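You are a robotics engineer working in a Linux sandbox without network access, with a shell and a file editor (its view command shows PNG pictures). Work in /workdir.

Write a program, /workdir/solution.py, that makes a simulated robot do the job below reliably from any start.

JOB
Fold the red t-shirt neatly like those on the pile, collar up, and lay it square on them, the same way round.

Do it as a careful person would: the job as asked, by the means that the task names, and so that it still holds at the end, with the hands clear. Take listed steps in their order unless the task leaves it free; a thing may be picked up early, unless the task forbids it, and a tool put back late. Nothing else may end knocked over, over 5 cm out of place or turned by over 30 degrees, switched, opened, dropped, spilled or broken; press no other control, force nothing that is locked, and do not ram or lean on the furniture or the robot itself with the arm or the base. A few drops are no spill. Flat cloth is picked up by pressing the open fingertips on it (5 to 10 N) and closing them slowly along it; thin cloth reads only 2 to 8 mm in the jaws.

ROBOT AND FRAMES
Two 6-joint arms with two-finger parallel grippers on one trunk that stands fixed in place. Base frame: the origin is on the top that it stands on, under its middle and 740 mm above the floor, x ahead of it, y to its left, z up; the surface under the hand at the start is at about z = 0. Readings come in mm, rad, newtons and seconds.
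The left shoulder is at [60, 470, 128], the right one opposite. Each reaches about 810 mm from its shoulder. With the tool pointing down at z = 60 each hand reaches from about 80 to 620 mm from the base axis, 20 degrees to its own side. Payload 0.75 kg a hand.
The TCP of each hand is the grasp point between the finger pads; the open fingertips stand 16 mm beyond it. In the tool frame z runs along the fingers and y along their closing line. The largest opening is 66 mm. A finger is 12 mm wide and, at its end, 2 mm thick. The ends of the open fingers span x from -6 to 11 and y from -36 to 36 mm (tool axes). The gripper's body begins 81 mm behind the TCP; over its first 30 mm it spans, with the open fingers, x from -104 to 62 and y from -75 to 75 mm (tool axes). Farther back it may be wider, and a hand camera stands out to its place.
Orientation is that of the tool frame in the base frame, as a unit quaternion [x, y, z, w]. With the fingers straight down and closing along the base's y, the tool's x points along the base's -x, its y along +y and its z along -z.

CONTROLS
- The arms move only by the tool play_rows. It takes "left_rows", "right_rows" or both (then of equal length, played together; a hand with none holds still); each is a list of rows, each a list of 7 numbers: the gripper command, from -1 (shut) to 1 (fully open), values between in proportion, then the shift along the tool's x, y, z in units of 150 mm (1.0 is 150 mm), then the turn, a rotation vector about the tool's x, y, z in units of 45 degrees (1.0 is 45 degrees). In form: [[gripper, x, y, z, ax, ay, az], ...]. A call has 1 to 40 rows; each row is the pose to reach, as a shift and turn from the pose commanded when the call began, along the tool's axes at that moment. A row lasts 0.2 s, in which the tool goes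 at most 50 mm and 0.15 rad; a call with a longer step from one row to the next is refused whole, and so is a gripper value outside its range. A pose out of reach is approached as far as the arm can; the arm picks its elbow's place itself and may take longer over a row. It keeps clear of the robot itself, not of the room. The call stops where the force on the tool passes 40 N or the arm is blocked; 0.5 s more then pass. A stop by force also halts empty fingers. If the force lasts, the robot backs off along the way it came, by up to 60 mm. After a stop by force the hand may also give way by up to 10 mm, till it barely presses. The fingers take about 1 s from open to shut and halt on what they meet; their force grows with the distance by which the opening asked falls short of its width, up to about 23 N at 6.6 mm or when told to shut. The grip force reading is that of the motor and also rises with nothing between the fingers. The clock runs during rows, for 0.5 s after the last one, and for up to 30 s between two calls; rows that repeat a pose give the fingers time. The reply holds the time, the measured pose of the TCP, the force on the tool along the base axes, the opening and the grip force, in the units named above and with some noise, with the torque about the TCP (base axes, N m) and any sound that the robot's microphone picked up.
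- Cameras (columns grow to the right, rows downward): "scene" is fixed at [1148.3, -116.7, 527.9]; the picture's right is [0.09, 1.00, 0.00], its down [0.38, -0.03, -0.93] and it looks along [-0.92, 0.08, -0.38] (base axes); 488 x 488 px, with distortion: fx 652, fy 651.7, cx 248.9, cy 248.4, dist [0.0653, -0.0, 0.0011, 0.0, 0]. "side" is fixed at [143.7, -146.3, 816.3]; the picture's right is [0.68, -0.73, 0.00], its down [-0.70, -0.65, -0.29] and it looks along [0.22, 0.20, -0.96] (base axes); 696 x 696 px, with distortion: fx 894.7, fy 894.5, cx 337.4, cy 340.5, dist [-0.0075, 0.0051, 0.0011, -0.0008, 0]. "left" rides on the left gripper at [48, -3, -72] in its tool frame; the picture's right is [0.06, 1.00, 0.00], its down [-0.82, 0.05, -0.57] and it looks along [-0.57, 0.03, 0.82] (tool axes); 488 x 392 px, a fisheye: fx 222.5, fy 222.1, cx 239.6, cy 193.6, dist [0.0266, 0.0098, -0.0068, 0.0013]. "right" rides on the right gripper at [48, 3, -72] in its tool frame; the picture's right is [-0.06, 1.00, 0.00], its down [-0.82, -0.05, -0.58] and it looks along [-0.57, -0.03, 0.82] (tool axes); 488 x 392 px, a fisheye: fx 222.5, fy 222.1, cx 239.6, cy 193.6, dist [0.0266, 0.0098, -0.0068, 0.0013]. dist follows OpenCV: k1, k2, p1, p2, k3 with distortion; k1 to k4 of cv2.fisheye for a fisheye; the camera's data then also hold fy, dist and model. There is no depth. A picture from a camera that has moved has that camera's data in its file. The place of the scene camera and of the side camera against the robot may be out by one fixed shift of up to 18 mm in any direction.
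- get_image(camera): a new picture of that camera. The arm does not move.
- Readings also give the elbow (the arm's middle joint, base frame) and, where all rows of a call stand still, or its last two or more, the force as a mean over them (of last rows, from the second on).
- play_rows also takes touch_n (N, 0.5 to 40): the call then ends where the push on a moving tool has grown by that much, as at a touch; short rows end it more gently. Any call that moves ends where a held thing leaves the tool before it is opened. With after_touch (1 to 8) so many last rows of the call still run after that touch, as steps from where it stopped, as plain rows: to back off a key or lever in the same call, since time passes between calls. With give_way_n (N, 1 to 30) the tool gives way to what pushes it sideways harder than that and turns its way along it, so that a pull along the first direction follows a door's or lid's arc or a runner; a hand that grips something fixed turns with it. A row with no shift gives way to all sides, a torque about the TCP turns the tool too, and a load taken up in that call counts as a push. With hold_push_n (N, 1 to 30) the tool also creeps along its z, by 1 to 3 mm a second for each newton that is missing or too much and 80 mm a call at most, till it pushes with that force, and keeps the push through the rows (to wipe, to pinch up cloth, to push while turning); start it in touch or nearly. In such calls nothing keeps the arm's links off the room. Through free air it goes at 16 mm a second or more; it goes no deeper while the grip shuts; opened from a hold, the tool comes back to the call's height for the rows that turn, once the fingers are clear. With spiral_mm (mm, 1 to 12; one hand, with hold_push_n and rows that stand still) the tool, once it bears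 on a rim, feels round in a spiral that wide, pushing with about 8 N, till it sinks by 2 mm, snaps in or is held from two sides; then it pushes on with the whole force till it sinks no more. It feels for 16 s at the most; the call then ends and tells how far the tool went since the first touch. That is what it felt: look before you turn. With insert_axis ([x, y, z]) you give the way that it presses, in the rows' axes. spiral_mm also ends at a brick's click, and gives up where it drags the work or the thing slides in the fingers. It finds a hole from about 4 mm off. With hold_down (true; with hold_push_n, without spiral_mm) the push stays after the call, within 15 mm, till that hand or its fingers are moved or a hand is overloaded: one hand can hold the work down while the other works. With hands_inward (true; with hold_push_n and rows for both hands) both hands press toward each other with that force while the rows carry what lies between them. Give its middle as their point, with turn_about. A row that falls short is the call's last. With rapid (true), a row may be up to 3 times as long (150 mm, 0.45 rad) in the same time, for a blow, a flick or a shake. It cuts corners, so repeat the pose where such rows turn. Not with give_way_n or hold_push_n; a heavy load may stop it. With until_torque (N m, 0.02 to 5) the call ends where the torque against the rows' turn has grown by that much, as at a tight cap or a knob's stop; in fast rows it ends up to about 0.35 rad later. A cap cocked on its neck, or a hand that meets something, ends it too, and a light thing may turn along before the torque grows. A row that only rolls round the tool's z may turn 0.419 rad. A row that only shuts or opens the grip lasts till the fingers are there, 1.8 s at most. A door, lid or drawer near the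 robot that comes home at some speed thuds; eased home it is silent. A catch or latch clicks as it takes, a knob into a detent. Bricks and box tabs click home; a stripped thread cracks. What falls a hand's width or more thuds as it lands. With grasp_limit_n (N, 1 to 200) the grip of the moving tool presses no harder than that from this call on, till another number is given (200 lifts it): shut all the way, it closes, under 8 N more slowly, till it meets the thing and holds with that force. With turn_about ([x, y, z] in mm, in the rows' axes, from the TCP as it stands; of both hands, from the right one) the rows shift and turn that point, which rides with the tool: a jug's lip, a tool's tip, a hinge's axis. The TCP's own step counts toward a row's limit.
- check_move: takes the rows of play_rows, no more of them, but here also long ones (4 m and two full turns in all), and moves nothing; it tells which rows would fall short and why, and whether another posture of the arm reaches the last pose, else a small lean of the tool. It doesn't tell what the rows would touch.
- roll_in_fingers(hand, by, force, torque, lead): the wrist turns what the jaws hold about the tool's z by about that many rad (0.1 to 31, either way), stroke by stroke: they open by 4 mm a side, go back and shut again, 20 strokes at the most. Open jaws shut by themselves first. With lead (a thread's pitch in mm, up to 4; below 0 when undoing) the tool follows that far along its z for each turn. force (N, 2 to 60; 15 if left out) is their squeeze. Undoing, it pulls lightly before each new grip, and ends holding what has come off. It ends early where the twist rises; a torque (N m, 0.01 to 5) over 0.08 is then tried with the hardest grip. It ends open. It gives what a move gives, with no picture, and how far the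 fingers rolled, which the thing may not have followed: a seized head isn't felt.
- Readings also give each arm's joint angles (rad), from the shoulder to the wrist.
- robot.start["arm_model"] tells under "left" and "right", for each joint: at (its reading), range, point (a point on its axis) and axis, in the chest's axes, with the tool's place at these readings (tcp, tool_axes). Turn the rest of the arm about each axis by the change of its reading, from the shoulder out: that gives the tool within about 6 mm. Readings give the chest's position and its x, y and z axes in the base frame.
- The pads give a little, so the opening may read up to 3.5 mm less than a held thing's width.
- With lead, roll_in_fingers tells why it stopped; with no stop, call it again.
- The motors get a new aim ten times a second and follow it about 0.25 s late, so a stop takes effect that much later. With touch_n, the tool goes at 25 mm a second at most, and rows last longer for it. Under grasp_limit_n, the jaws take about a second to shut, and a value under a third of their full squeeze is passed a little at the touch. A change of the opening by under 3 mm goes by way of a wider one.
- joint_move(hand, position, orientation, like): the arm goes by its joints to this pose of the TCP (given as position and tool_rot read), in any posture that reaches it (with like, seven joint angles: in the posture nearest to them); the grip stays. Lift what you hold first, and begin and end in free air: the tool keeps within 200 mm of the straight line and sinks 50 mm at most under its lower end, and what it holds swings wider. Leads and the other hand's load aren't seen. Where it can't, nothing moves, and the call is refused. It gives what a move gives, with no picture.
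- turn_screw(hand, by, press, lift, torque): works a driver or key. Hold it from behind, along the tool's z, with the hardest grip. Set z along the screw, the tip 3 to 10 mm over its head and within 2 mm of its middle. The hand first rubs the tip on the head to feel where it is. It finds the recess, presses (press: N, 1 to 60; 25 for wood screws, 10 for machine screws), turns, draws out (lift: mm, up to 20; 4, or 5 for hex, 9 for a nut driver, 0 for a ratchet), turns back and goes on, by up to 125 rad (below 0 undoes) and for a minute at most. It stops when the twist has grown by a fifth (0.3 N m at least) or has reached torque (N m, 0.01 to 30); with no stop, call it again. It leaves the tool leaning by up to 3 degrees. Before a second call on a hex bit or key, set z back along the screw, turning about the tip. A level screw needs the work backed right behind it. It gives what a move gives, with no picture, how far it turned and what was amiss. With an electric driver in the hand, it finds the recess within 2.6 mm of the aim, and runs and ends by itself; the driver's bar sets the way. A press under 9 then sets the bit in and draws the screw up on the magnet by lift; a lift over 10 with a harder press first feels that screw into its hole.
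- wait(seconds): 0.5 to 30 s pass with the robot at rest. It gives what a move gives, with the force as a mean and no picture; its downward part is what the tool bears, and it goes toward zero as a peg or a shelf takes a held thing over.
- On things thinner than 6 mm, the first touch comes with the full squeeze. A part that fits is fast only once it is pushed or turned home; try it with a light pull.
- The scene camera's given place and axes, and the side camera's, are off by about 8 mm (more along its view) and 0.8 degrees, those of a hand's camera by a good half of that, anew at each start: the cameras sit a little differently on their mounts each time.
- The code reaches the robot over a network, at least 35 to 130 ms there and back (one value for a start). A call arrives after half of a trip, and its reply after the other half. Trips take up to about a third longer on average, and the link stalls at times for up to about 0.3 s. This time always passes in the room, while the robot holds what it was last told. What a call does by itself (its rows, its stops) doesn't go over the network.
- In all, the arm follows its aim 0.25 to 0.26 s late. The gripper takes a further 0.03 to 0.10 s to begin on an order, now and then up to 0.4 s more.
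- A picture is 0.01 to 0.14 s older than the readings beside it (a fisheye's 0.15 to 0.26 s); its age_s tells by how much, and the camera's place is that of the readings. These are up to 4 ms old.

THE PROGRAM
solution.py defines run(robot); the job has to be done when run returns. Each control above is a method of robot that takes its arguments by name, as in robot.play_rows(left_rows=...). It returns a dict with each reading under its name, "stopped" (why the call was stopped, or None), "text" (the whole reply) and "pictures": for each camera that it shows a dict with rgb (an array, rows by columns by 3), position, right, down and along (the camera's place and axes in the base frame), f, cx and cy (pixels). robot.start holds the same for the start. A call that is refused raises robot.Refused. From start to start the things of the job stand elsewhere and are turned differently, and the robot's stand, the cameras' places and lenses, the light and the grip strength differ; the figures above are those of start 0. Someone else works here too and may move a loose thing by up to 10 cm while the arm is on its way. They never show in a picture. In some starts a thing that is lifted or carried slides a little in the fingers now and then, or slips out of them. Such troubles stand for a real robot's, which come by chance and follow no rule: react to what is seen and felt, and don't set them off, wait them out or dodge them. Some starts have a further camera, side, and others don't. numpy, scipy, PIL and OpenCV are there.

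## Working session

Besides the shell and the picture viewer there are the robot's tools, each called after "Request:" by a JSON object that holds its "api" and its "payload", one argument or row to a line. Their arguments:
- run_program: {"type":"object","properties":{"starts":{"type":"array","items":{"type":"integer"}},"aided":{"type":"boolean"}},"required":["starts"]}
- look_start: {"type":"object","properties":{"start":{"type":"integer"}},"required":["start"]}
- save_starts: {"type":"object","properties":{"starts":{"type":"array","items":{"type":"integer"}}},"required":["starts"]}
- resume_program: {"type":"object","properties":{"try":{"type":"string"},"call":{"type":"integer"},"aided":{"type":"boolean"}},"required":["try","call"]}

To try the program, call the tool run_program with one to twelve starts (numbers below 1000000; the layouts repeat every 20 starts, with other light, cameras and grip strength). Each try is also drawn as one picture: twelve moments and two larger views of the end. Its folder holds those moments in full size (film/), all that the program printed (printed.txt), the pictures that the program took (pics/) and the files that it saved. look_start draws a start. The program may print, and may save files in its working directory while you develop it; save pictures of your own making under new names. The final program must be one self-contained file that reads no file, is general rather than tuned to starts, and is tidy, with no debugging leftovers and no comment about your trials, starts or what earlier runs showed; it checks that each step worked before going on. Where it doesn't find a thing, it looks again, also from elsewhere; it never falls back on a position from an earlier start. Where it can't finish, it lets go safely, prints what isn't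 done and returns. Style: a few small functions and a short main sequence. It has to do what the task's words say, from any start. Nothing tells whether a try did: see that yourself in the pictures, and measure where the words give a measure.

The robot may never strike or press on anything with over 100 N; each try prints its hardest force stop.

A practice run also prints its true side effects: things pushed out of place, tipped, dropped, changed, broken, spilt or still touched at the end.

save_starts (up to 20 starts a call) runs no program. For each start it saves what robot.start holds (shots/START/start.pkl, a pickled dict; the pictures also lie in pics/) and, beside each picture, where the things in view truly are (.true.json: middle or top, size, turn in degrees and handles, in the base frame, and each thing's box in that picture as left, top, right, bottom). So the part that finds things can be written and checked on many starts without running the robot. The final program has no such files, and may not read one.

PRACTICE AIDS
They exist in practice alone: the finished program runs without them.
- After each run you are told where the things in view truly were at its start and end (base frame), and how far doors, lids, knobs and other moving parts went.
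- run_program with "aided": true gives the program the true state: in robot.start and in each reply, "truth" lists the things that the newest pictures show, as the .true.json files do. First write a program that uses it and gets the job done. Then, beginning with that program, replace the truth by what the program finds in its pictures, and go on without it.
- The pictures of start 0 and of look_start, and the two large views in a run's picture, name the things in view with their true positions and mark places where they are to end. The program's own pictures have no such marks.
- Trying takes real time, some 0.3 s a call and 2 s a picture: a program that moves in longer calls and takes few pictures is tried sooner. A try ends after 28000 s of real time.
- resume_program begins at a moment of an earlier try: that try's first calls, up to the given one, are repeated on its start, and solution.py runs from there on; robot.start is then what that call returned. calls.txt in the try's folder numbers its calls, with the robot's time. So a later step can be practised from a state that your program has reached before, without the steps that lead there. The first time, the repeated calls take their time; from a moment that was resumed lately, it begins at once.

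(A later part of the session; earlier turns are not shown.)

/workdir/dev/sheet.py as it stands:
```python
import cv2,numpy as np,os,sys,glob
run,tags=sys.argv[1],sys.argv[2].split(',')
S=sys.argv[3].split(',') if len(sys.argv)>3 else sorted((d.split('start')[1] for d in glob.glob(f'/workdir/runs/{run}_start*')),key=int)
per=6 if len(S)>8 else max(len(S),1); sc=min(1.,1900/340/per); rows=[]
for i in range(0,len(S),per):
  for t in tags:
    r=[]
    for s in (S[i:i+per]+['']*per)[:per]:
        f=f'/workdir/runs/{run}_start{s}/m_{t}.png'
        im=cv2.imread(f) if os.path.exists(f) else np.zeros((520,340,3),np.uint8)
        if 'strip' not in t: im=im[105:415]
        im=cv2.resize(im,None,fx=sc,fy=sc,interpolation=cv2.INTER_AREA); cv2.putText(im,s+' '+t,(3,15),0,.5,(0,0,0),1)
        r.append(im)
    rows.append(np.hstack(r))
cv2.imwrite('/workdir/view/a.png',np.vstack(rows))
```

Request:
{"api": "run_program", "payload": {
  "starts": [60,61,62,63,64,65,66,67,68,69,70,71]
}}

```text
start 60: the program ran to its end; ended at 130 s after 62 calls; force stops 0; side effects: none; picture: runs/013_start60/film.png
truly, at the start (base frame, mm): red t-shirt middle [323.0, -59.0, 2.0], its own corners (two of the hem, then the upper outer ends) [[548.0, -233.0, 2.0], [560.0, 99.0, 2.0], [217.0, 198.0, 3.0], [199.0, -307.0, 3.0]], the middle of its top edge [120.0, -51.0, 2.0], 100% lying open; folded red t-shirt middle [391.0, 313.0, 31.0], turned 102.0 degrees; folded red t-shirt middle [389.0, 315.0, 10.0], turned 99.0 degrees
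truly, at the end (base frame, mm): red t-shirt middle [378.0, 310.0, 57.0], its own corners (two of the hem, then the upper outer ends) [[294.0, 276.0, 51.0], [274.0, 325.0, 47.0], [331.0, 245.0, 64.0], [326.0, 327.0, 49.0]], the middle of its top edge [269.0, 296.0, 43.0], 26% lying open; folded red t-shirt middle [365.0, 302.0, 31.0], turned 101.0 degrees; folded red t-shirt middle [365.0, 299.0, 10.0], turned 98.0 degrees

start 61: the program ran to its end; ended at 138 s after 62 calls; force stops 0; side effects: none; picture: runs/013_start61/film.png
truly, at the start (base frame, mm): red t-shirt middle [271.0, 11.0, 2.0], its own corners (two of the hem, then the upper outer ends) [[497.0, -162.0, 2.0], [507.0, 171.0, 2.0], [164.0, 267.0, 3.0], [149.0, -238.0, 3.0]], the middle of its top edge [68.0, 17.0, 2.0], 100% lying open; folded red t-shirt middle [340.0, 459.0, 31.0], turned 119.0 degrees; folded red t-shirt middle [338.0, 470.0, 10.0], turned 116.0 degrees
truly, at the end (base frame, mm): red t-shirt middle [349.0, 468.0, 57.0], its own corners (two of the hem, then the upper outer ends) [[291.0, 410.0, 46.0], [245.0, 460.0, 46.0], [324.0, 417.0, 56.0], [262.0, 494.0, 67.0]], the middle of its top edge [249.0, 437.0, 44.0], 25% lying open; folded red t-shirt middle [353.0, 461.0, 31.0], turned 117.0 degrees; folded red t-shirt middle [352.0, 470.0, 10.0], turned 115.0 degrees

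start 62: the program ran to its end; ended at 132 s after 73 calls; force stops 0; side effects: none; picture: runs/013_start62/film.png
truly, at the start (base frame, mm): red t-shirt middle [244.0, 203.0, 2.0], its own corners (two of the hem, then the upper outer ends) [[-11.0, 331.0, 2.0], [42.0, 2.0, 2.0], [397.0, -28.0, 3.0], [317.0, 470.0, 3.0]], the middle of its top edge [444.0, 235.0, 2.0], 100% lying open; folded red t-shirt middle [242.0, -248.0, 31.0], turned -66.0 degrees; folded red t-shirt middle [244.0, -258.0, 10.0], turned -69.0 degrees
truly, at the end (base frame, mm): red t-shirt middle [234.0, -254.0, 62.0], its own corners (two of the hem, then the upper outer ends) [[299.0, -185.0, 54.0], [354.0, -261.0, 52.0], [250.0, -260.0, 79.0], [306.0, -270.0, 71.0]], the middle of its top edge [329.0, -221.0, 56.0], 22% lying open; folded red t-shirt middle [241.0, -250.0, 31.0], turned -65.0 degrees; folded red t-shirt middle [243.0, -260.0, 10.0], turned -67.0 degrees
Trying again: stopped in row 4 (right hand): the held thing left the tool; the commanded pose is now the measured one.

start 63: the program ran to its end; ended at 131 s after 62 calls; force stops 0; side effects: none; picture: runs/013_start63/film.png
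truly, at the start (base frame, mm): red t-shirt middle [269.0, 44.0, 2.0], its own corners (two of the hem, then the upper outer ends) [[480.0, -148.0, 2.0], [518.0, 182.0, 2.0], [184.0, 308.0, 3.0], [126.0, -194.0, 3.0]], the middle of its top edge [67.0, 67.0, 2.0], 100% lying open; folded red t-shirt middle [334.0, 392.0, 31.0], turned 80.0 degrees; folded red t-shirt middle [337.0, 405.0, 10.0], turned 78.0 degrees
truly, at the end (base frame, mm): red t-shirt middle [345.0, 394.0, 58.0], its own corners (two of the hem, then the upper outer ends) [[259.0, 391.0, 48.0], [267.0, 456.0, 47.0], [296.0, 399.0, 48.0], [304.0, 464.0, 67.0]], the middle of its top edge [232.0, 417.0, 43.0], 25% lying open; folded red t-shirt middle [330.0, 393.0, 31.0], turned 80.0 degrees; folded red t-shirt middle [332.0, 402.0, 10.0], turned 78.0 degrees

start 64: the program ran to its end; ended at 131 s after 62 calls; force stops 0; side effects: none; picture: runs/013_start64/film.png
truly, at the start (base frame, mm): red t-shirt middle [267.0, 96.0, 2.0], its own corners (two of the hem, then the upper outer ends) [[486.0, -86.0, 2.0], [510.0, 246.0, 2.0], [171.0, 356.0, 3.0], [134.0, -147.0, 3.0]], the middle of its top edge [65.0, 111.0, 2.0], 100% lying open; folded red t-shirt middle [419.0, 482.0, 31.0], turned 92.0 degrees; folded red t-shirt middle [419.0, 490.0, 10.0], turned 90.0 degrees
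truly, at the end (base frame, mm): red t-shirt middle [434.0, 497.0, 55.0], its own corners (two of the hem, then the upper outer ends) [[336.0, 449.0, 50.0], [360.0, 559.0, 46.0], [356.0, 524.0, 44.0], [352.0, 517.0, 49.0]], the middle of its top edge [319.0, 492.0, 43.0], 29% lying open; folded red t-shirt middle [431.0, 477.0, 31.0], turned 90.0 degrees; folded red t-shirt middle [431.0, 478.0, 10.0], turned 89.0 degrees

start 65: the program ran to its end; ended at 137 s after 62 calls; force stops 0; side effects: none; picture: runs/013_start65/film.png
truly, at the start (base frame, mm): red t-shirt middle [262.0, 25.0, 2.0], its own corners (two of the hem, then the upper outer ends) [[512.0, -112.0, 2.0], [472.0, 218.0, 2.0], [118.0, 262.0, 3.0], [178.0, -239.0, 3.0]], the middle of its top edge [60.0, 1.0, 2.0], 100% lying open; folded red t-shirt middle [308.0, 460.0, 31.0], turned 61.0 degrees; folded red t-shirt middle [315.0, 462.0, 10.0], turned 59.0 degrees
truly, at the end (base frame, mm): red t-shirt middle [335.0, 463.0, 58.0], its own corners (two of the hem, then the upper outer ends) [[236.0, 490.0, 44.0], [294.0, 542.0, 51.0], [279.0, 454.0, 51.0], [311.0, 540.0, 67.0]], the middle of its top edge [241.0, 526.0, 43.0], 26% lying open; folded red t-shirt middle [318.0, 454.0, 31.0], turned 58.0 degrees; folded red t-shirt middle [318.0, 446.0, 10.0], turned 58.0 degrees

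start 66: the program ran to its end; ended at 150 s after 69 calls; force stops 1, the hardest at 40 N; side effects: none; picture: runs/013_start66/film.png
truly, at the start (base frame, mm): red t-shirt middle [285.0, 27.0, 2.0], its own corners (two of the hem, then the upper outer ends) [[512.0, -145.0, 2.0], [521.0, 188.0, 2.0], [177.0, 282.0, 3.0], [164.0, -222.0, 3.0]], the middle of its top edge [82.0, 33.0, 2.0], 100% lying open
truly, at the end (base frame, mm): red t-shirt middle [327.0, 552.0, 58.0], its own corners (two of the hem, then the upper outer ends) [[245.0, 572.0, 49.0], [262.0, 615.0, 45.0], [265.0, 584.0, 58.0], [264.0, 605.0, 56.0]], the middle of its top edge [226.0, 594.0, 43.0], 27% lying open; folded red t-shirt middle [319.0, 538.0, 31.0], turned 73.0 degrees; folded red t-shirt middle [320.0, 537.0, 10.0], turned 72.0 degrees
Trying again: stopped in row 27 (left hand): the force on the tool passed its limit at 40 N (the readings are from after the stop); the commanded pose is now the measured one.

start 67: the program ran to its end; ended at 135 s after 62 calls; force stops 0; side effects: none; picture: runs/013_start67/film.png
truly, at the start (base frame, mm): red t-shirt middle [304.0, 62.0, 2.0], its own corners (two of the hem, then the upper outer ends) [[542.0, -94.0, 2.0], [528.0, 238.0, 2.0], [178.0, 309.0, 3.0], [200.0, -195.0, 3.0]], the middle of its top edge [101.0, 53.0, 2.0], 100% lying open; folded red t-shirt middle [346.0, 432.0, 31.0], turned 83.0 degrees; folded red t-shirt middle [348.0, 447.0, 10.0], turned 80.0 degrees
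truly, at the end (base frame, mm): red t-shirt middle [367.0, 457.0, 59.0], its own corners (two of the hem, then the upper outer ends) [[300.0, 458.0, 43.0], [307.0, 511.0, 43.0], [310.0, 436.0, 52.0], [311.0, 521.0, 54.0]], the middle of its top edge [245.0, 483.0, 41.0], 27% lying open; folded red t-shirt middle [353.0, 428.0, 31.0], turned 80.0 degrees; folded red t-shirt middle [351.0, 422.0, 10.0], turned 78.0 degrees

start 68: the program ran to its end; ended at 131 s after 62 calls; force stops 0; side effects: none; picture: runs/013_start68/film.png
truly, at the start (base frame, mm): red t-shirt middle [266.0, -91.0, 2.0], its own corners (two of the hem, then the upper outer ends) [[538.0, -177.0, 2.0], [435.0, 139.0, 2.0], [79.0, 114.0, 3.0], [235.0, -366.0, 3.0]], the middle of its top edge [73.0, -154.0, 2.0], 100% lying open; folded red t-shirt middle [268.0, 295.0, 31.0], turned 94.0 degrees; folded red t-shirt middle [266.0, 301.0, 10.0], turned 92.0 degrees
truly, at the end (base frame, mm): red t-shirt middle [276.0, 304.0, 58.0], its own corners (two of the hem, then the upper outer ends) [[196.0, 294.0, 52.0], [191.0, 321.0, 49.0], [208.0, 255.0, 67.0], [199.0, 321.0, 57.0]], the middle of its top edge [171.0, 306.0, 43.0], 26% lying open; folded red t-shirt middle [273.0, 296.0, 31.0], turned 93.0 degrees; folded red t-shirt middle [271.0, 299.0, 10.0], turned 91.0 degrees

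start 69: the program ran to its end; ended at 138 s after 69 calls; force stops 0; side effects: none; picture: runs/013_start69/film.png
truly, at the start (base frame, mm): red t-shirt middle [258.0, -15.0, 2.0], its own corners (two of the hem, then the upper outer ends) [[497.0, -171.0, 2.0], [481.0, 162.0, 2.0], [131.0, 231.0, 3.0], [155.0, -273.0, 3.0]], the middle of its top edge [55.0, -25.0, 2.0], 100% lying open; folded red t-shirt middle [344.0, 394.0, 31.0], turned 70.0 degrees; folded red t-shirt middle [349.0, 399.0, 10.0], turned 68.0 degrees
truly, at the end (base frame, mm): red t-shirt middle [340.0, 390.0, 58.0], its own corners (two of the hem, then the upper outer ends) [[255.0, 396.0, 46.0], [280.0, 478.0, 50.0], [285.0, 423.0, 46.0], [312.0, 463.0, 71.0]], the middle of its top edge [233.0, 418.0, 43.0], 27% lying open; folded red t-shirt middle [332.0, 377.0, 31.0], turned 62.0 degrees; folded red t-shirt middle [331.0, 368.0, 10.0], turned 63.0 degrees

start 70: the program ran to its end; ended at 137 s after 62 calls; force stops 0; side effects: none; picture: runs/013_start70/film.png
truly, at the start (base frame, mm): red t-shirt middle [266.0, 60.0, 2.0], its own corners (two of the hem, then the upper outer ends) [[503.0, -99.0, 2.0], [492.0, 234.0, 2.0], [143.0, 308.0, 3.0], [160.0, -196.0, 3.0]], the middle of its top edge [63.0, 53.0, 2.0], 100% lying open; folded red t-shirt middle [366.0, 451.0, 31.0], turned 96.0 degrees; folded red t-shirt middle [364.0, 456.0, 10.0], turned 94.0 degrees
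truly, at the end (base frame, mm): red t-shirt middle [385.0, 466.0, 56.0], its own corners (two of the hem, then the upper outer ends) [[293.0, 438.0, 50.0], [298.0, 498.0, 46.0], [326.0, 458.0, 47.0], [327.0, 524.0, 69.0]], the middle of its top edge [275.0, 451.0, 43.0], 26% lying open; folded red t-shirt middle [379.0, 449.0, 31.0], turned 93.0 degrees; folded red t-shirt middle [377.0, 449.0, 10.0], turned 93.0 degrees

start 71: the program ran to its end; ended at 138 s after 62 calls; force stops 0; side effects: none; picture: runs/013_start71/film.png
truly, at the start (base frame, mm): red t-shirt middle [262.0, 60.0, 2.0], its own corners (two of the hem, then the upper outer ends) [[491.0, -109.0, 2.0], [495.0, 224.0, 2.0], [150.0, 314.0, 3.0], [144.0, -191.0, 3.0]], the middle of its top edge [59.0, 63.0, 2.0], 100% lying open; folded red t-shirt middle [327.0, 384.0, 31.0], turned 79.0 degrees; folded red t-shirt middle [330.0, 396.0, 10.0], turned 76.0 degrees
truly, at the end (base frame, mm): red t-shirt middle [344.0, 392.0, 56.0], its own corners (two of the hem, then the upper outer ends) [[256.0, 380.0, 44.0], [285.0, 487.0, 43.0], [278.0, 399.0, 46.0], [292.0, 459.0, 62.0]], the middle of its top edge [235.0, 411.0, 43.0], 27% lying open; folded red t-shirt middle [338.0, 382.0, 31.0], turned 79.0 degrees; folded red t-shirt middle [341.0, 391.0, 10.0], turned 77.0 degrees
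```

```bash
cd /workdir && python3 dev/sheet.py 013 strip,packet; ls runs/013_start60; for s in 62 66; do cut -c1-230 runs/013_start$s/log.txt; done
```

```text
calls.txt
film
film.png
log.txt
m_packet.png
m_packet6.png
m_packet7.png
m_packet8.png
m_pile.png
m_pile1.png
m_pile3.png
m_pile4.png
m_strip.png
m_strip2.png
m_strip5.png
pics
printed.txt
solution.py
t=2.4 real=3 | l [297. 130. 234.] F=[-5.  5. -2.] w=65.9 | r [ 296. -130.  233.] F=[-5. -4. -4.] w=65.9  
t=4.0 real=7 | l [200. 143. 182.] F=[ 4. -7.  2.] w=65.9 | r [ 200. -145.  183.] F=[2. 7. 2.] w=65.9  
t=7.6 real=14 | l [278. 189. 326.] F=[-3.  4. -5.] w=65.9 | r [ 279. -186.  325.] F=[-2. -2. -5.] w=65.9  
t=9.7 real=19 | l [398. 187. 175.] F=[-6.  5. -2.] w=65.9 | r [ 398. -187.  177.] F=[-6. -6. -2.] w=65.9  
t=13.2 real=26 | l [272. 419. 294.] F=[ 4. -1.  0.] w=65.9 | r [ 274. -422.  295.] F=[5. 1. 3.] w=65.9  
SEARCH 26 inf [224. 206.] -170 0.721
CAL [233.39267319 198.20015794  -2.971665  ]
SEARCH 4 inf [ 248. -262.] 25 0.726
t=19.8 real=39 | l [248. 273. 226.] F=[-0.  2.  0.] w=65.9 | r [ 177. -295.  308.] F=[-2. -3. -5.] w=65.9  
SEARCH 4 140 [ 242. -256.] 25 0.828
MEAS pile [ 245.  -251.6] 24.2 [210.7 177. ] [-35.  -1.]
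t=24.6 real=46 | l [423. 149.  63.] F=[ 1. -0.  3.] w=52.5 | r [56. 89. 62.] F=[-0. -3.  2.] w=52.9  
SEARCH 26 18 [236. 194.] -170 0.617
SEARCH 26 130 [236. 194.] -170 0.617
t=26.5 real=52 | l [422. 150.   7.] F=[ 1. -1.  3.] w=52.5 | r [58. 91. 10.] F=[0. 1. 3.] w=52.9  
t=27.9 real=70 | l [424. 148.   0.] F=[-1.  1. 13.] w=52.8 | r [57. 91. -2.] F=[1. 2. 4.] w=52.9  
t=33.5 real=225 | l [424. 148.   0.] F=[ 3. -3. 10.] w=4.7 | r [56. 93. -5.] F=[ 1.  3. 10.] w=2.1  
t=34.9 real=259 | l [428. 150.  12.] F=[ 6. -4. -0.] w=4.1 | r [61. 86. 11.] F=[ -1. -11.  -0.] w=0.3 stopped in row 4 (right hand): the held thing left the tool; the commanded pose is now the measured one 
t=35.9 real=274 | l [423. 149.  15.] F=[ 8. -7. -1.] w=4.1 | r [57. 93. 21.] F=[ -1. -13.  -1.] w=0.3  
t=37.1 real=289 | l [422. 149.  15.] F=[ 7. -8. -2.] w=33.3 | r [56. 93. 21.] F=[ -1. -12.  -2.] w=33.1  
t=41.1 real=299 | l [250. 269. 230.] F=[ 4. -5.  2.] w=66.2 | r [ 250. -267.  224.] F=[3. 3. 2.] w=65.7  
t=43.1 real=302 | l [290. 129. 233.] F=[-5.  5. -4.] w=66.2 | r [ 294. -129.  233.] F=[-5. -4. -4.] w=65.7  
t=44.7 real=306 | l [201. 145. 181.] F=[ 3. -8.  2.] w=66.2 | r [ 203. -149.  184.] F=[3. 7. 2.] w=65.7  
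t=48.1 real=312 | l [278. 190. 329.] F=[-4.  2. -5.] w=66.2 | r [ 277. -185.  323.] F=[-1. -1. -5.] w=65.7  
t=50.2 real=317 | l [398. 191. 174.] F=[-7.  5. -3.] w=66.2 | r [ 400. -191.  179.] F=[-6. -5. -2.] w=65.7  
t=53.8 real=323 | l [272. 417. 293.] F=[ 6. -1.  3.] w=66.2 | r [ 271. -416.  291.] F=[4. 1. 2.] w=65.7  
SEARCH 26 inf [248. 182.] -175 0.828
CAL [284.16726087 219.73987457  -2.97916725]
SEARCH 4 inf [ 254. -256.] 25 0.681
t=60.3 real=335 | l [247. 273. 226.] F=[-1.  1.  0.] w=66.2 | r [ 160. -301.  299.] F=[-1. -3. -4.] w=65.7  
SEARCH 4 140 [ 254. -256.] 25 0.797
MEAS pile [ 254.6 -253.6] 20.8 [218.3 181.2] [-35.  -2.]
t=65.7 real=343 | l [475. 167.  64.] F=[ 2. -1.  3.] w=52.5 | r [110. 111.  63.] F=[ -1. -15.  -2.] w=53.4  
SEARCH 26 18 [272. 212.] -171 0.489
SEARCH 26 130 [272. 194.] -171 0.521
t=67.6 real=355 | l [474. 169.  14.] F=[ 2. -1. 17.] w=53.1 | r [110. 114.   9.] F=[-0.  2.  2.] w=53.4  
t=69.1 real=375 | l [473. 169.  14.] F=[-1.  1.  6.] w=52.5 | r [110. 115.  -0.] F=[1. 1. 9.] w=53.4  
t=74.8 real=464 | l [473. 169.  14.] F=[-2.  2. 10.] w=4.6 | r [109. 116.  -0.] F=[2. 4. 9.] w=6.1  
t=79.8 real=517 | l [515.  71. 324.] F=[ 5. -6.  2.] w=4.5 | r [183. -87. 340.] F=[ 2.  3. -1.] w=3.4  
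t=86.5 real=592 | l [497.  98.  18.] F=[-9.  8.  7.] w=4.6 | r [173. -80.  12.] F=[ 3.  8. -2.] w=3.5  
t=87.9 real=612 | l [497.  97.  18.] F=[-5.  5.  6.] w=19.6 | r [173. -80.  12.] F=[ 1.  0. -0.] w=19.7  
t=89.1 real=627 | l [501.  87.  57.] F=[ 2. -1. -4.] w=19.8 | r [176. -90.  77.] F=[ 0.  0. -4.] w=19.7  
t=93.2 real=631 | l [249. 271. 235.] F=[ 4. -4.  3.] w=66.1 | r [143. -34. 285.] F=[-1. -8. -6.] w=65.7  
SEARCH 4 140 [308.  44.] -157 0.79
MEAS strip [305.3  50.3] -157.9 [437.9 143.7] [-90.  13.]
t=96.8 real=636 | l [248. 271. 227.] F=[-1.  1.  1.] w=66.1 | r [ 185. -279.  310.] F=[-1. -2. -3.] w=65.7  
SEARCH 4 140 [ 254. -256.] 201 0.825
MEAS pile [ 256.  -253.2] 200.9 [215.9 180.8] [37.  2.]
STAGE [ 256. -253.] 201 -> [ 256. -253.] 201
t=100.5 real=642 | l [248. 271. 224.] F=[-0. -0.  2.] w=66.1 | r [150. -14. 288.] F=[ -2. -12.  -8.] w=65.7  
SEARCH 4 140 [308.  44.] -158 0.811
MEAS strip [307.3  50.8] -158.1 [439.6 144.3] [-88.  12.]
t=105.2 real=648 | l [291. 106.  66.] F=[ 1. -2.  4.] w=50.2 | r [334.   2.  69.] F=[1. 0. 2.] w=49.3  
SEARCH 4 18 [302.  44.] -158 0.542
SEARCH 4 130 [302.  44.] -158 0.542
t=107.2 real=665 | l [295. 100.  18.] F=[-0.  2. 16.] w=49.6 | r [331.  -0.   9.] F=[1. 1. 2.] w=49.3  
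t=108.6 real=693 | l [295. 100.  18.] F=[ 2. -2. 11.] w=49.6 | r [332.   2.   7.] F=[-3. -5. 10.] w=49.2  
t=111.0 real=750 | l [294. 101.  17.] F=[ 2. -2. 10.] w=4.7 | r [331.   5.   7.] F=[-4. -6.  9.] w=4.9  
t=117.5 real=850 | l [ 361. -157.  278.] F=[-6. 12. -4.] w=4.7 | r [ 402. -251.  287.] F=[ 1.  1. -4.] w=4.7  
t=122.3 real=937 | l [ 166. -232.   69.] F=[ 2. 10. 12.] w=4.7 | r [ 193. -336.   64.] F=[5. 2. 0.] w=4.7  
t=123.3 real=961 | l [ 157. -234.   70.] F=[ 0.  6. 10.] w=22.5 | r [ 193. -336.   64.] F=[ 5. -0.  1.] w=23.0  
t=125.0 real=1000 | l [ 141. -238.  112.] F=[  2. -15.  -1.] w=22.4 | r [ 180. -338.  143.] F=[-1. -0. -3.] w=23.0  
t=129.3 real=1014 | l [248. 274. 229.] F=[ 3. -3.  0.] w=65.8 | r [ 163. -291.  321.] F=[-2. -2. -4.] w=66.1  
SEARCH 4 140 [ 254. -262.] 201 0.775
MEAS packet [ 255.4 -264.4] 203.5 [215.5 188.4] [25. -6.]
t=131.9 real=1018 | l [248. 272. 225.] F=[-3.  4. -4.] w=65.8 | r [ 252. -269.  227.] F=[-0.  1.  2.] w=66.1  
t=1.4 real=2 | l [296. 126. 238.] F=[ 1. -3.  3.] w=66.2 | r [ 299. -126.  231.] F=[7. 7. 2.] w=66.0  
t=3.0 real=6 | l [200. 147. 180.] F=[ 3. -7.  2.] w=66.2 | r [ 197. -148.  188.] F=[4. 6. 2.] w=66.0  
t=6.3 real=12 | l [278. 189. 325.] F=[-2.  1. -4.] w=66.2 | r [ 279. -190.  325.] F=[-4. -3. -5.] w=66.0  
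t=8.3 real=17 | l [397. 188. 178.] F=[-4.  6. -2.] w=66.2 | r [ 399. -188.  175.] F=[-6. -5. -2.] w=66.0  
t=11.9 real=25 | l [272. 420. 292.] F=[ 5. -1.  4.] w=66.2 | r [ 269. -419.  293.] F=[5. 2. 2.] w=66.0  
SEARCH 26 inf [302.  32.] 0 0.87
CAL [302.18245531  24.7926437   -0.02811241]
SEARCH 4 inf [326. 542.] -25 0.677
t=18.6 real=42 | l [276. 561. 316.] F=[-4. -2. -4.] w=66.2 | r [ 246. -273.  226.] F=[-2. -3. -1.] w=66.0  
SEARCH 4 140 [326. 548.] -20 0.832
MEAS pile [327.  547.4] -18.0 [206.  173.7] [35. -4.]
t=24.2 real=50 | l [125. -48.  66.] F=[ 0. -1.  4.] w=52.8 | r [492. -57.  60.] F=[-7. -7. -1.] w=52.2  
SEARCH 26 18 [302.  26.] -2 0.644
SEARCH 26 130 [302.  26.] -2 0.644
t=26.3 real=61 | l [124. -51.   5.] F=[-0. -1.  3.] w=52.8 | r [491. -58.   5.] F=[6. 7. 7.] w=52.2  
t=27.6 real=87 | l [124. -52.   5.] F=[-0. -1. 13.] w=53.2 | r [492. -57.   5.] F=[2. 2. 8.] w=52.2  
t=33.3 real=205 | l [124. -52.   5.] F=[-0.  2. 10.] w=3.4 | r [494. -57.   6.] F=[ 0.  0. 11.] w=3.5  
t=38.5 real=317 | l [114. -48. 333.] F=[  2. -13.   6.] w=3.4 | r [ 441. -210.  336.] F=[ 3.  1. -2.] w=3.6  
t=45.4 real=443 | l [122. -18.  15.] F=[-0.  8.  1.] w=3.3 | r [ 443. -197.   10.] F=[ 6.  7. -0.] w=3.6  
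t=47.7 real=472 | l [121. -19.  14.] F=[-1.  8.  0.] w=20.2 | r [ 443. -197.   10.] F=[-2. -1.  0.] w=19.5  
t=48.9 real=483 | l [115. -30.  72.] F=[ 0.  3. -3.] w=20.2 | r [ 437. -210.   72.] F=[ 1.  1. -4.] w=19.6  
t=52.3 real=488 | l [139.  28. 272.] F=[ 0. -2. -3.] w=65.8 | r [ 251. -272.  228.] F=[ 0. -0. -3.] w=65.6  
SEARCH 4 140 [308. -52.] -28 0.88
MEAS strip [312.3 -49.8] -27.8 [440.2 160.9] [-75.  -2.]
t=56.9 real=494 | l [255. 570. 308.] F=[-4. -2. -4.] w=65.8 | r [ 249. -270.  229.] F=[1. 1. 1.] w=65.6  
SEARCH 4 140 [320. 548.] -18 0.836
MEAS pile [325.6 547.8] -18.2 [208.4 173.9] [37. -4.]
STAGE [326. 548.] -18 -> [257. 256.] -8
t=62.9 real=502 | l [365. 673. 133.] F=[-1.  0.  2.] w=65.8 | r [ 249. -270.  227.] F=[-1.  0.  0.] w=65.6  
SEARCH 4 18 [332. 554.] -13 0.55
SEARCH 4 130 [332. 560.] -28 0.569
t=65.0 real=506 | l [364. 670.  17.] F=[1. 1. 3.] w=65.8  
t=71.0 real=517 | l [270. 351.  17.] F=[ 4.  0. -1.] w=65.8  
t=72.8 real=519 | l [271. 383. 116.] F=[ 2. -1. -4.] w=65.8  
t=77.0 real=523 | l [206. 264. 317.] F=[-4.  3. -4.] w=65.8 | r [ 250. -269.  225.] F=[1. 1. 3.] w=65.6  
SEARCH 4 140 [254. 254.] -3 0.841
MEAS pile [259.2 257. ] -4.6 [205.1 172.3] [35. -3.]
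STAGE [259. 257.] -5 -> [259. 257.] -5
t=80.2 real=528 | l [144.  40. 274.] F=[-2.  8. -4.] w=65.8 | r [ 250. -269.  224.] F=[-0.  0.  2.] w=65.6  
SEARCH 4 140 [308. -52.] -28 0.883
MEAS strip [312.  -49.8] -27.8 [439.8 160.7] [-75.  -2.]
t=84.8 real=535 | l [338.   0.  69.] F=[ 1. -1.  2.] w=49.2 | r [ 282. -104.   65.] F=[-0.  0.  2.] w=49.0  
SEARCH 4 18 [308. -52.] -28 0.589
SEARCH 4 130 [308. -52.] -28 0.589
t=86.9 real=546 | l [335.   4.  11.] F=[ 1. -2.  5.] w=49.2 | r [282. -99.  10.] F=[1. 0. 8.] w=49.0  
t=88.2 real=564 | l [336.   2.  10.] F=[-2.  3. 11.] w=49.2 | r [282. -97.  10.] F=[ 1. -0.  8.] w=49.0  
t=90.5 real=606 | l [336.   0.  10.] F=[ 1. -1. 12.] w=4.1 | r [282. -95.  10.] F=[-2. -3. 11.] w=6.8  
t=97.7 real=710 | l [134. 324. 302.] F=[ 1. -2.  4.] w=3.9 | r [129. 214. 287.] F=[-1. -8. -3.] w=6.1  
t=102.3 real=799 | l [351. 308.  62.] F=[-5.  1.  1.] w=3.9 | r [330. 197.  60.] F=[ -6. -10.   6.] w=6.3  
t=104.4 real=833 | l [353. 309.  62.] F=[-3.  1.  1.] w=22.9 | r [331. 198.  61.] F=[0. 2. 1.] w=23.1  
t=106.0 real=856 | l [364. 306. 139.] F=[ 0. -1. -4.] w=22.9 | r [352. 191. 106.] F=[ 0.  1. -4.] w=23.0  
t=110.3 real=860 | l [184. 266. 331.] F=[-3.  4. -5.] w=65.7 | r [ 251. -271.  233.] F=[4. 5. 3.] w=65.6  
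SEARCH 4 140 [254. 266.] 0 0.777
MEAS packet [259.6 266.9] -2.7 [215.6 181. ] [33. -4.]
t=112.9 real=864 | l [186. 265. 326.] F=[ 2. -3.  4.] w=65.7 | r [ 249. -273.  226.] F=[-1. -1. -1.] w=65.6  
SEARCH 4 140 [254. 260.] -3 0.775
MEAS packet [258.4 265.8] -3.1 [216.6 178.1] [34. -3.]
t=117.5 real=870 | l [238. 144. 128.] F=[-2.  6. -1.] w=65.7 | r [ 249. -271.  222.] F=[-3. -3. -3.] w=65.6  
SEARCH 4 18 [254. 260.] -3 0.537
SEARCH 4 130 [254. 260.] -3 0.537
t=119.5 real=874 | l [243. 136.  19.] F=[ 1. -1.  2.] w=65.7  
t=125.8 real=1005 | l [297. 430.  19.] F=[-3.  1.  0.] w=65.7 stopped in row 27 (left hand): the force on the tool passed its limit at 40 N (the readings are from after the stop); the commanded pose is now the measured one 
t=129.4 real=1010 | l [249. 273. 220.] F=[-4.  5. -2.] w=65.7 | r [ 250. -270.  223.] F=[3. 2. 2.] w=65.6  
t=132.4 real=1013 | l [222. 534. 318.] F=[-3. -2. -4.] w=65.7 | r [ 250. -270.  223.] F=[3. 3. 1.] w=65.6  
SEARCH 4 140 [338. 530.] -26 0.761
MEAS packet [342.7 528.9] -22.8 [215.1 185.6] [34.  4.]
t=136.1 real=1018 | l [476. 475. 129.] F=[-9. -1. -0.] w=65.7 | r [ 250. -270.  223.] F=[2. 3. 0.] w=65.6  
SEARCH 4 18 [350. 530.] -28 0.417
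SEARCH 4 130 [362. 524.] -43 0.429
t=138.2 real=1021 | l [483. 471.  24.] F=[ 1. -0.  3.] w=65.7  
t=140.9 real=1044 | l [444. 517.  18.] F=[10. -2.  3.] w=65.8  
t=142.7 real=1052 | l [472. 514. 109.] F=[ 2.  0. -3.] w=65.7  
t=146.0 real=1055 | l [257. 568. 327.] F=[ 0. -0. -3.] w=65.7 | r [ 250. -270.  224.] F=[2. 2. 1.] w=65.6  
SEARCH 4 140 [326. 542.] -19 0.779
MEAS packet [327.5 545. ] -17.4 [217.4 183.1] [34.  1.]
t=149.7 real=1059 | l [251. 275. 228.] F=[-2.  3. -2.] w=65.7 | r [ 250. -271.  224.] F=[-1.  0. -2.] w=65.6  
```

View /workdir/view/a.png

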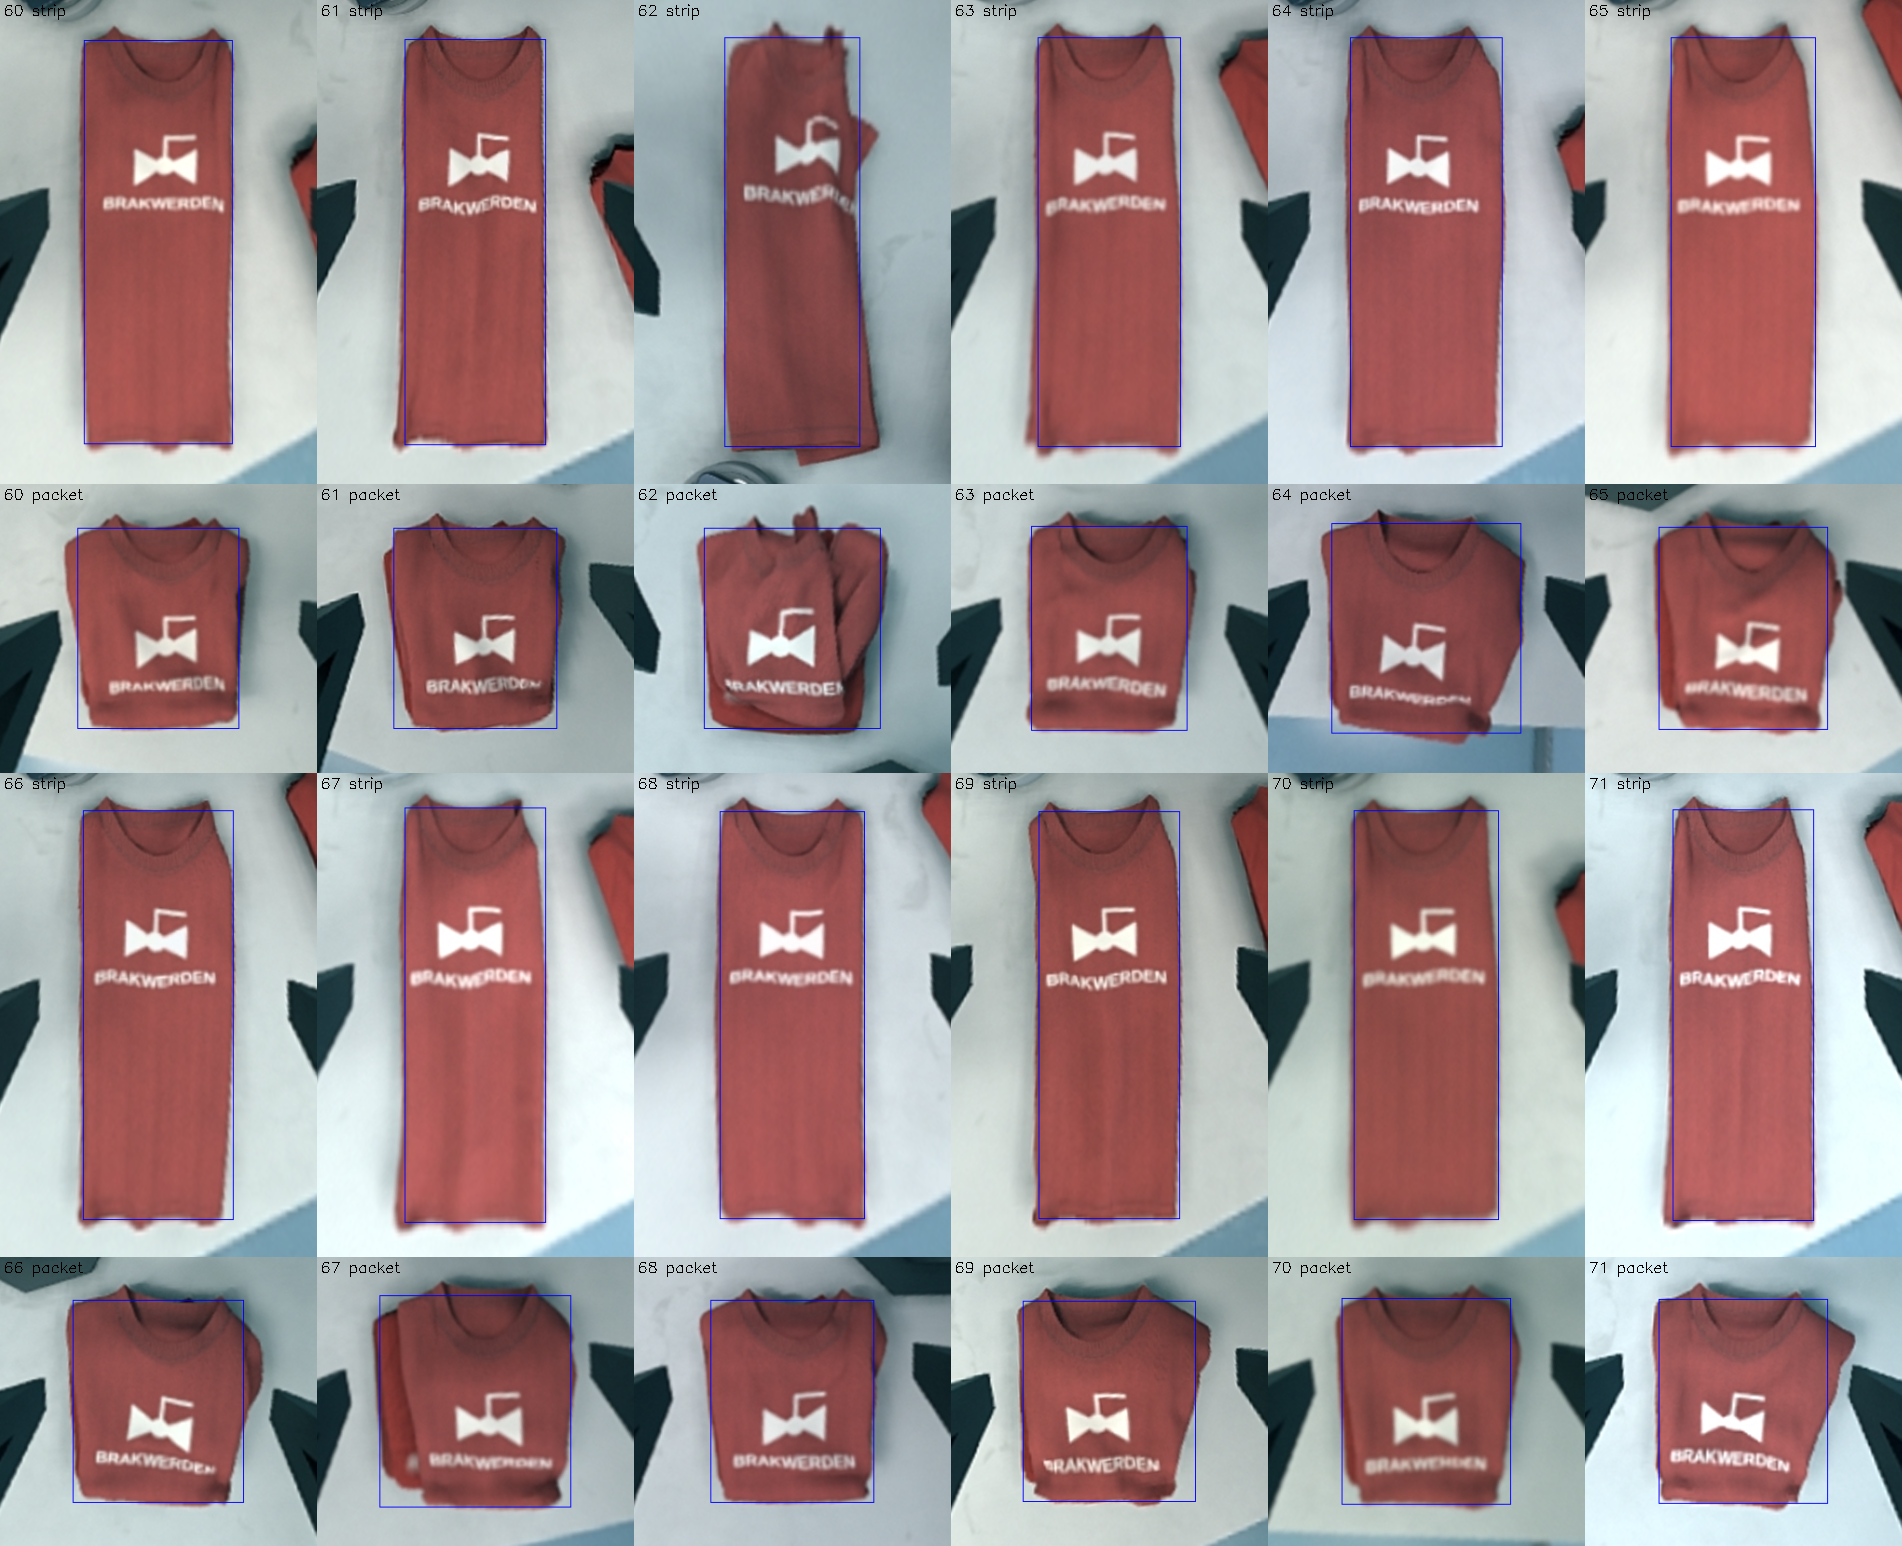

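```bash
cd /workdir && python3 dev/sheet.py 013 pile4,packet6 && for s in 60 61 63 64 65 66 67 68 69 70 71; do echo == $s; grep -A12 -E "^STAGE" runs/013_start$s/log.txt | tail -13 | grep -E "STAGE|w=[0-9]\.[0-9] " | cut -c1-150;  grep -A17 -E "^STAGE" runs/013_start$s/log.txt | tail -7 | grep -E "w=[0-9]\.[0-9] |w=2[0-9]|MEAS" | cut -c1-220; done; cat runs/013_start66/calls.txt | tail -22 | cut -c1-200
```

```text
== 60
STAGE [393. 172.] -12 -> [393. 172.] -12
t=89.2 real=602 | l [322.  -6.   7.] F=[ 2. -0. 10.] w=6.3 | r [264. -97.   4.] F=[-1. -3.  9.] w=6.7  
t=95.5 real=695 | l [279. 251. 298.] F=[ 4. -2.  3.] w=6.2 | r [254. 148. 293.] F=[1. 2. 3.] w=6.4  
t=100.1 real=783 | l [488. 205.  61.] F=[-7.  2.  2.] w=6.2 | r [463.  99.  57.] F=[-4. -4.  2.] w=6.4  
t=100.1 real=783 | l [488. 205.  61.] F=[-7.  2.  2.] w=6.2 | r [463.  99.  57.] F=[-4. -4.  2.] w=6.4  
t=101.1 real=805 | l [490. 205.  61.] F=[-7.  3.  0.] w=23.4 | r [466.  97.  53.] F=[ -9. -10.   2.] w=23.4  
t=102.7 real=829 | l [501. 202. 130.] F=[ 1. -1. -3.] w=23.4 | r [476.  97. 116.] F=[ 6.  5. -1.] w=23.4  
MEAS packet [398.8 163.7] -11.3 [220.6 176.9] [27. 11.]
== 61
STAGE [393. 162.] -6 -> [393. 162.] -6
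t=95.8 real=655 | l [330.  -6.   9.] F=[-5.  4.  9.] w=4.9 | r [284. -97.   8.] F=[-1. -4.  9.] w=6.5  
t=101.4 real=790 | l [271. 225. 296.] F=[ 4. -4.  3.] w=4.8 | r [254. 125. 290.] F=[-2. -5. -1.] w=6.4  
t=106.0 real=895 | l [484. 204.  60.] F=[-6.  2.  2.] w=4.8 | r [467. 104.  59.] F=[-3. -3.  5.] w=6.5  
t=106.0 real=895 | l [484. 204.  60.] F=[-6.  2.  2.] w=4.8 | r [467. 104.  59.] F=[-3. -3.  5.] w=6.5  
t=107.4 real=924 | l [484. 204.  60.] F=[0. 0. 1.] w=23.0 | r [468. 104.  59.] F=[-2. -4.  0.] w=23.4  
t=109.0 real=949 | l [496. 202. 128.] F=[ 0. -1. -4.] w=23.0 | r [481. 101. 112.] F=[ 2.  3. -4.] w=23.4  
MEAS packet [391.5 165.3] -11.4 [217.3 174. ] [28.  5.]
== 63
STAGE [301. 211.] -5 -> [301. 211.] -5
t=86.1 real=609 | l [334.  -9.  10.] F=[-5.  6. 10.] w=4.8 | r [283. -97.   6.] F=[-2. -3. 10.] w=6.5  
t=92.3 real=734 | l [175. 271. 300.] F=[ 2. -2.  2.] w=4.6 | r [166. 170. 290.] F=[ -2. -10.  -4.] w=6.4  
t=96.9 real=822 | l [389. 256.  61.] F=[-5.  1.  2.] w=4.6 | r [376. 151.  56.] F=[-8. -9.  2.] w=6.4  
t=96.9 real=822 | l [389. 256.  61.] F=[-5.  1.  2.] w=4.6 | r [376. 151.  56.] F=[-8. -9.  2.] w=6.4  
t=102.5 real=903 | l [391. 256.  61.] F=[-4.  0.  1.] w=22.8 | r [382. 150.  54.] F=[-4. -6.  2.] w=23.6  
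t=104.1 real=926 | l [403. 253. 136.] F=[ 1. -1. -3.] w=22.8 | r [393. 149. 112.] F=[ 2.  3. -4.] w=23.6  
MEAS packet [304.1 211.6] -4.0 [221.6 166. ] [26.  1.]
== 64
STAGE [388. 190.] -13 -> [388. 190.] -13
t=88.0 real=578 | l [336.   0.   6.] F=[-4.  5.  9.] w=3.4 | r [277. -94.   8.] F=[-2. -3.  9.] w=6.7  
t=94.2 real=709 | l [276. 271. 299.] F=[ 5. -3.  3.] w=3.5 | r [250. 164. 284.] F=[ -4. -12.  -5.] w=5.3  
t=98.9 real=795 | l [484. 226.  60.] F=[-8.  3.  0.] w=3.5 | r [453. 118.  55.] F=[-9. -9.  4.] w=4.9  
t=98.9 real=795 | l [484. 226.  60.] F=[-8.  3.  0.] w=3.5 | r [453. 118.  55.] F=[-9. -9.  4.] w=4.9  
t=99.9 real=818 | l [486. 227.  60.] F=[-4.  2.  1.] w=23.1 | r [461. 115.  55.] F=[-10. -10.   2.] w=23.1  
t=101.5 real=842 | l [496. 222. 130.] F=[-0.  1. -4.] w=23.1 | r [469. 113. 109.] F=[-1. -0. -4.] w=23.1  
MEAS packet [386.  202.6] -13.5 [228.9 199.4] [ 37. -14.]
== 65
STAGE [244. 251.] -4 -> [244. 251.] -4
t=92.6 real=624 | l [334.  -7.   7.] F=[-2.  4. 11.] w=4.5 | r [277. -97.   7.] F=[-2. -3. 11.] w=6.2  
t=99.9 real=760 | l [115. 314. 302.] F=[ 0. -3.  2.] w=4.4 | r [107. 208. 289.] F=[ -1. -12.  -5.] w=5.5  
t=104.8 real=858 | l [332. 298.  63.] F=[-5.  1.  1.] w=4.4 | r [325. 191.  56.] F=[1. 1. 3.] w=5.5  
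t=104.8 real=858 | l [332. 298.  63.] F=[-5.  1.  1.] w=4.4 | r [325. 191.  56.] F=[1. 1. 3.] w=5.5  
t=106.3 real=889 | l [333. 299.  63.] F=[-4.  1.  1.] w=23.2 | r [326. 192.  56.] F=[3. 4. 0.] w=23.3  
t=108.2 real=916 | l [346. 297. 143.] F=[ 2. -1. -3.] w=23.2 | r [334. 190. 113.] F=[ 8. 15. -1.] w=23.1  
MEAS packet [245.2 254.4] -3.2 [211.9 171.5] [30. -4.]
== 66
STAGE [259. 257.] -5 -> [259. 257.] -5
t=90.5 real=606 | l [336.   0.  10.] F=[ 1. -1. 12.] w=4.1 | r [282. -95.  10.] F=[-2. -3. 11.] w=6.8  
t=97.7 real=710 | l [134. 324. 302.] F=[ 1. -2.  4.] w=3.9 | r [129. 214. 287.] F=[-1. -8. -3.] w=6.1  
t=102.3 real=799 | l [351. 308.  62.] F=[-5.  1.  1.] w=3.9 | r [330. 197.  60.] F=[ -6. -10.   6.] w=6.3  
t=102.3 real=799 | l [351. 308.  62.] F=[-5.  1.  1.] w=3.9 | r [330. 197.  60.] F=[ -6. -10.   6.] w=6.3  
t=104.4 real=833 | l [353. 309.  62.] F=[-3.  1.  1.] w=22.9 | r [331. 198.  61.] F=[0. 2. 1.] w=23.1  
t=106.0 real=856 | l [364. 306. 139.] F=[ 0. -1. -4.] w=22.9 | r [352. 191. 106.] F=[ 0.  1. -4.] w=23.0  
MEAS packet [259.6 266.9] -2.7 [215.6 181. ] [33. -4.]
== 67
STAGE [309. 202.] -11 -> [309. 202.] -11
t=93.2 real=687 | l [336. -12.   6.] F=[-4.  5. 10.] w=4.2 | r [ 287. -101.    4.] F=[-3. -3. 10.] w=6.8  
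t=99.4 real=887 | l [190. 274. 300.] F=[ 2. -1.  1.] w=4.3 | r [171. 179. 291.] F=[0. 6. 4.] w=4.5  
t=104.0 real=1038 | l [402. 236.  60.] F=[-5.  1.  2.] w=4.3 | r [381. 132.  53.] F=[ -7. -11.   1.] w=4.4  
t=104.0 real=1038 | l [402. 236.  60.] F=[-5.  1.  2.] w=4.3 | r [381. 132.  53.] F=[ -7. -11.   1.] w=4.4  
t=105.0 real=1051 | l [403. 236.  60.] F=[-5.  2.  1.] w=23.1 | r [383. 131.  52.] F=[-5. -7.  1.] w=23.7  
t=106.7 real=1066 | l [415. 233. 136.] F=[-0. -0. -4.] w=23.1 | r [393. 132. 115.] F=[ 5.  6. -2.] w=23.7  
MEAS packet [307.9 205.5] -14.5 [229.2 175.9] [30. -1.]
== 68
STAGE [273. 255.] -1 -> [273. 255.] -1
t=88.8 real=657 | l [338.  -8.  10.] F=[-3.  3. 11.] w=6.5 | r [284. -98.  10.] F=[ 0. -1. 11.] w=6.8  
t=96.1 real=764 | l [143. 309. 303.] F=[ 1. -2.  3.] w=6.5 | r [141. 207. 287.] F=[-0. -4. -1.] w=6.5  
t=100.8 real=836 | l [358. 309.  63.] F=[-6. -0.  0.] w=6.6 | r [346. 204.  60.] F=[ -7. -10.   7.] w=6.9  
t=100.8 real=836 | l [358. 309.  63.] F=[-6. -0.  0.] w=6.6 | r [346. 204.  60.] F=[ -7. -10.   7.] w=6.9  
t=102.4 real=868 | l [359. 309.  63.] F=[ 1.  0. -1.] w=23.1 | r [356. 201.  60.] F=[1. 2. 4.] w=22.7  
t=104.1 real=899 | l [371. 307. 140.] F=[-0. -1. -4.] w=23.3 | r [368. 201. 105.] F=[ 1.  2. -4.] w=22.7  
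MEAS packet [271.  258.1] -4.6 [215.5 173.6] [32.  5.]
== 69
STAGE [292. 222.] -14 -> [292. 222.] -14
t=84.9 real=601 | l [333.  -9.   6.] F=[-2.  4. 10.] w=3.8 | r [277. -96.   6.] F=[-3. -6. 11.] w=4.7  
t=91.1 real=689 | l [178. 302. 302.] F=[ 2. -2.  2.] w=3.6 | r [155. 204. 288.] F=[-0. -8. -2.] w=4.5  
t=95.8 real=772 | l [385. 252.  61.] F=[-6.  1.  1.] w=3.6 | r [361. 148.  55.] F=[-4. -6.  3.] w=4.5  
t=95.8 real=772 | l [385. 252.  61.] F=[-6.  1.  1.] w=3.6 | r [361. 148.  55.] F=[-4. -6.  3.] w=4.5  
t=96.9 real=795 | l [387. 252.  61.] F=[-4.  1.  1.] w=22.8 | r [365. 146.  52.] F=[ -5. -10.   1.] w=23.5  
t=98.5 real=814 | l [398. 249. 136.] F=[ 0. -1. -4.] w=22.8 | r [375. 144. 109.] F=[ 0.  0. -5.] w=23.5  
MEAS packet [288.3 222. ] -6.4 [217.3 179.2] [ 32. -13.]
== 70
STAGE [362. 193.] -10 -> [362. 193.] -10
t=93.0 real=652 | l [330.  -6.   7.] F=[-2.  4. 10.] w=5.5 | r [275. -96.  12.] F=[-1. -1. 10.] w=6.9  
t=99.3 real=826 | l [242. 264. 298.] F=[ 3. -3.  3.] w=5.0 | r [225. 164. 288.] F=[-2. -4. -1.] w=6.4  
t=104.0 real=912 | l [454. 231.  60.] F=[-6.  2.  0.] w=5.1 | r [428. 129.  60.] F=[-10. -10.   8.] w=6.5  
t=104.0 real=912 | l [454. 231.  60.] F=[-6.  2.  0.] w=5.1 | r [428. 129.  60.] F=[-10. -10.   8.] w=6.5  
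t=105.5 real=957 | l [455. 230.  60.] F=[-6.  2.  1.] w=23.3 | r [437. 126.  61.] F=[1. 2. 6.] w=23.1  
t=107.2 real=989 | l [465. 227. 131.] F=[ 2. -1. -3.] w=23.3 | r [447. 121. 107.] F=[ 1.  2. -4.] w=23.1  
MEAS packet [361.  195.5] -10.2 [222. 174.] [32. -7.]
== 71
STAGE [294. 223.] -6 -> [294. 223.] -6
t=96.2 real=716 | l [334.  -8.  10.] F=[-2.  4. 10.] w=3.8 | r [279. -98.   8.] F=[-2. -4.  9.] w=5.6  
t=103.0 real=852 | l [170. 288. 301.] F=[ 1. -2.  3.] w=3.5 | r [157. 183. 288.] F=[ -1. -10.  -4.] w=4.9  
t=107.7 real=969 | l [385. 268.  62.] F=[-6.  2.  1.] w=3.9 | r [371. 161.  59.] F=[-1. -2.  4.] w=4.9  
t=107.7 real=969 | l [385. 268.  62.] F=[-6.  2.  1.] w=3.9 | r [371. 161.  59.] F=[-1. -2.  4.] w=4.9  
t=108.8 real=993 | l [386. 268.  62.] F=[-4.  1.  2.] w=22.5 | r [376. 159.  55.] F=[5. 7. 5.] w=23.1  
t=110.4 real=1025 | l [397. 266. 137.] F=[ 1. -0. -3.] w=22.6 | r [384. 159. 116.] F=[ 9. 16.  0.] w=23.0  
MEAS packet [292.5 230.9] -1.8 [217.8 181.3] [31. -9.]
48 102.3 s play_rows
49 104.4 s play_rows
50 106.0 s play_rows
51 110.3 s play_rows
52 110.3 s get_image
53 112.9 s play_rows
54 113.0 s get_image
55 117.5 s play_rows
56 117.5 s get_image
57 119.5 s play_rows
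58 125.8 s play_rows
59 129.4 s play_rows
60 132.4 s play_rows
61 132.5 s get_image
62 136.1 s play_rows
63 136.1 s get_image
64 138.2 s play_rows
65 140.9 s play_rows
66 142.7 s play_rows
67 146.0 s play_rows
68 146.2 s get_image
69 149.7 s play_rows
```

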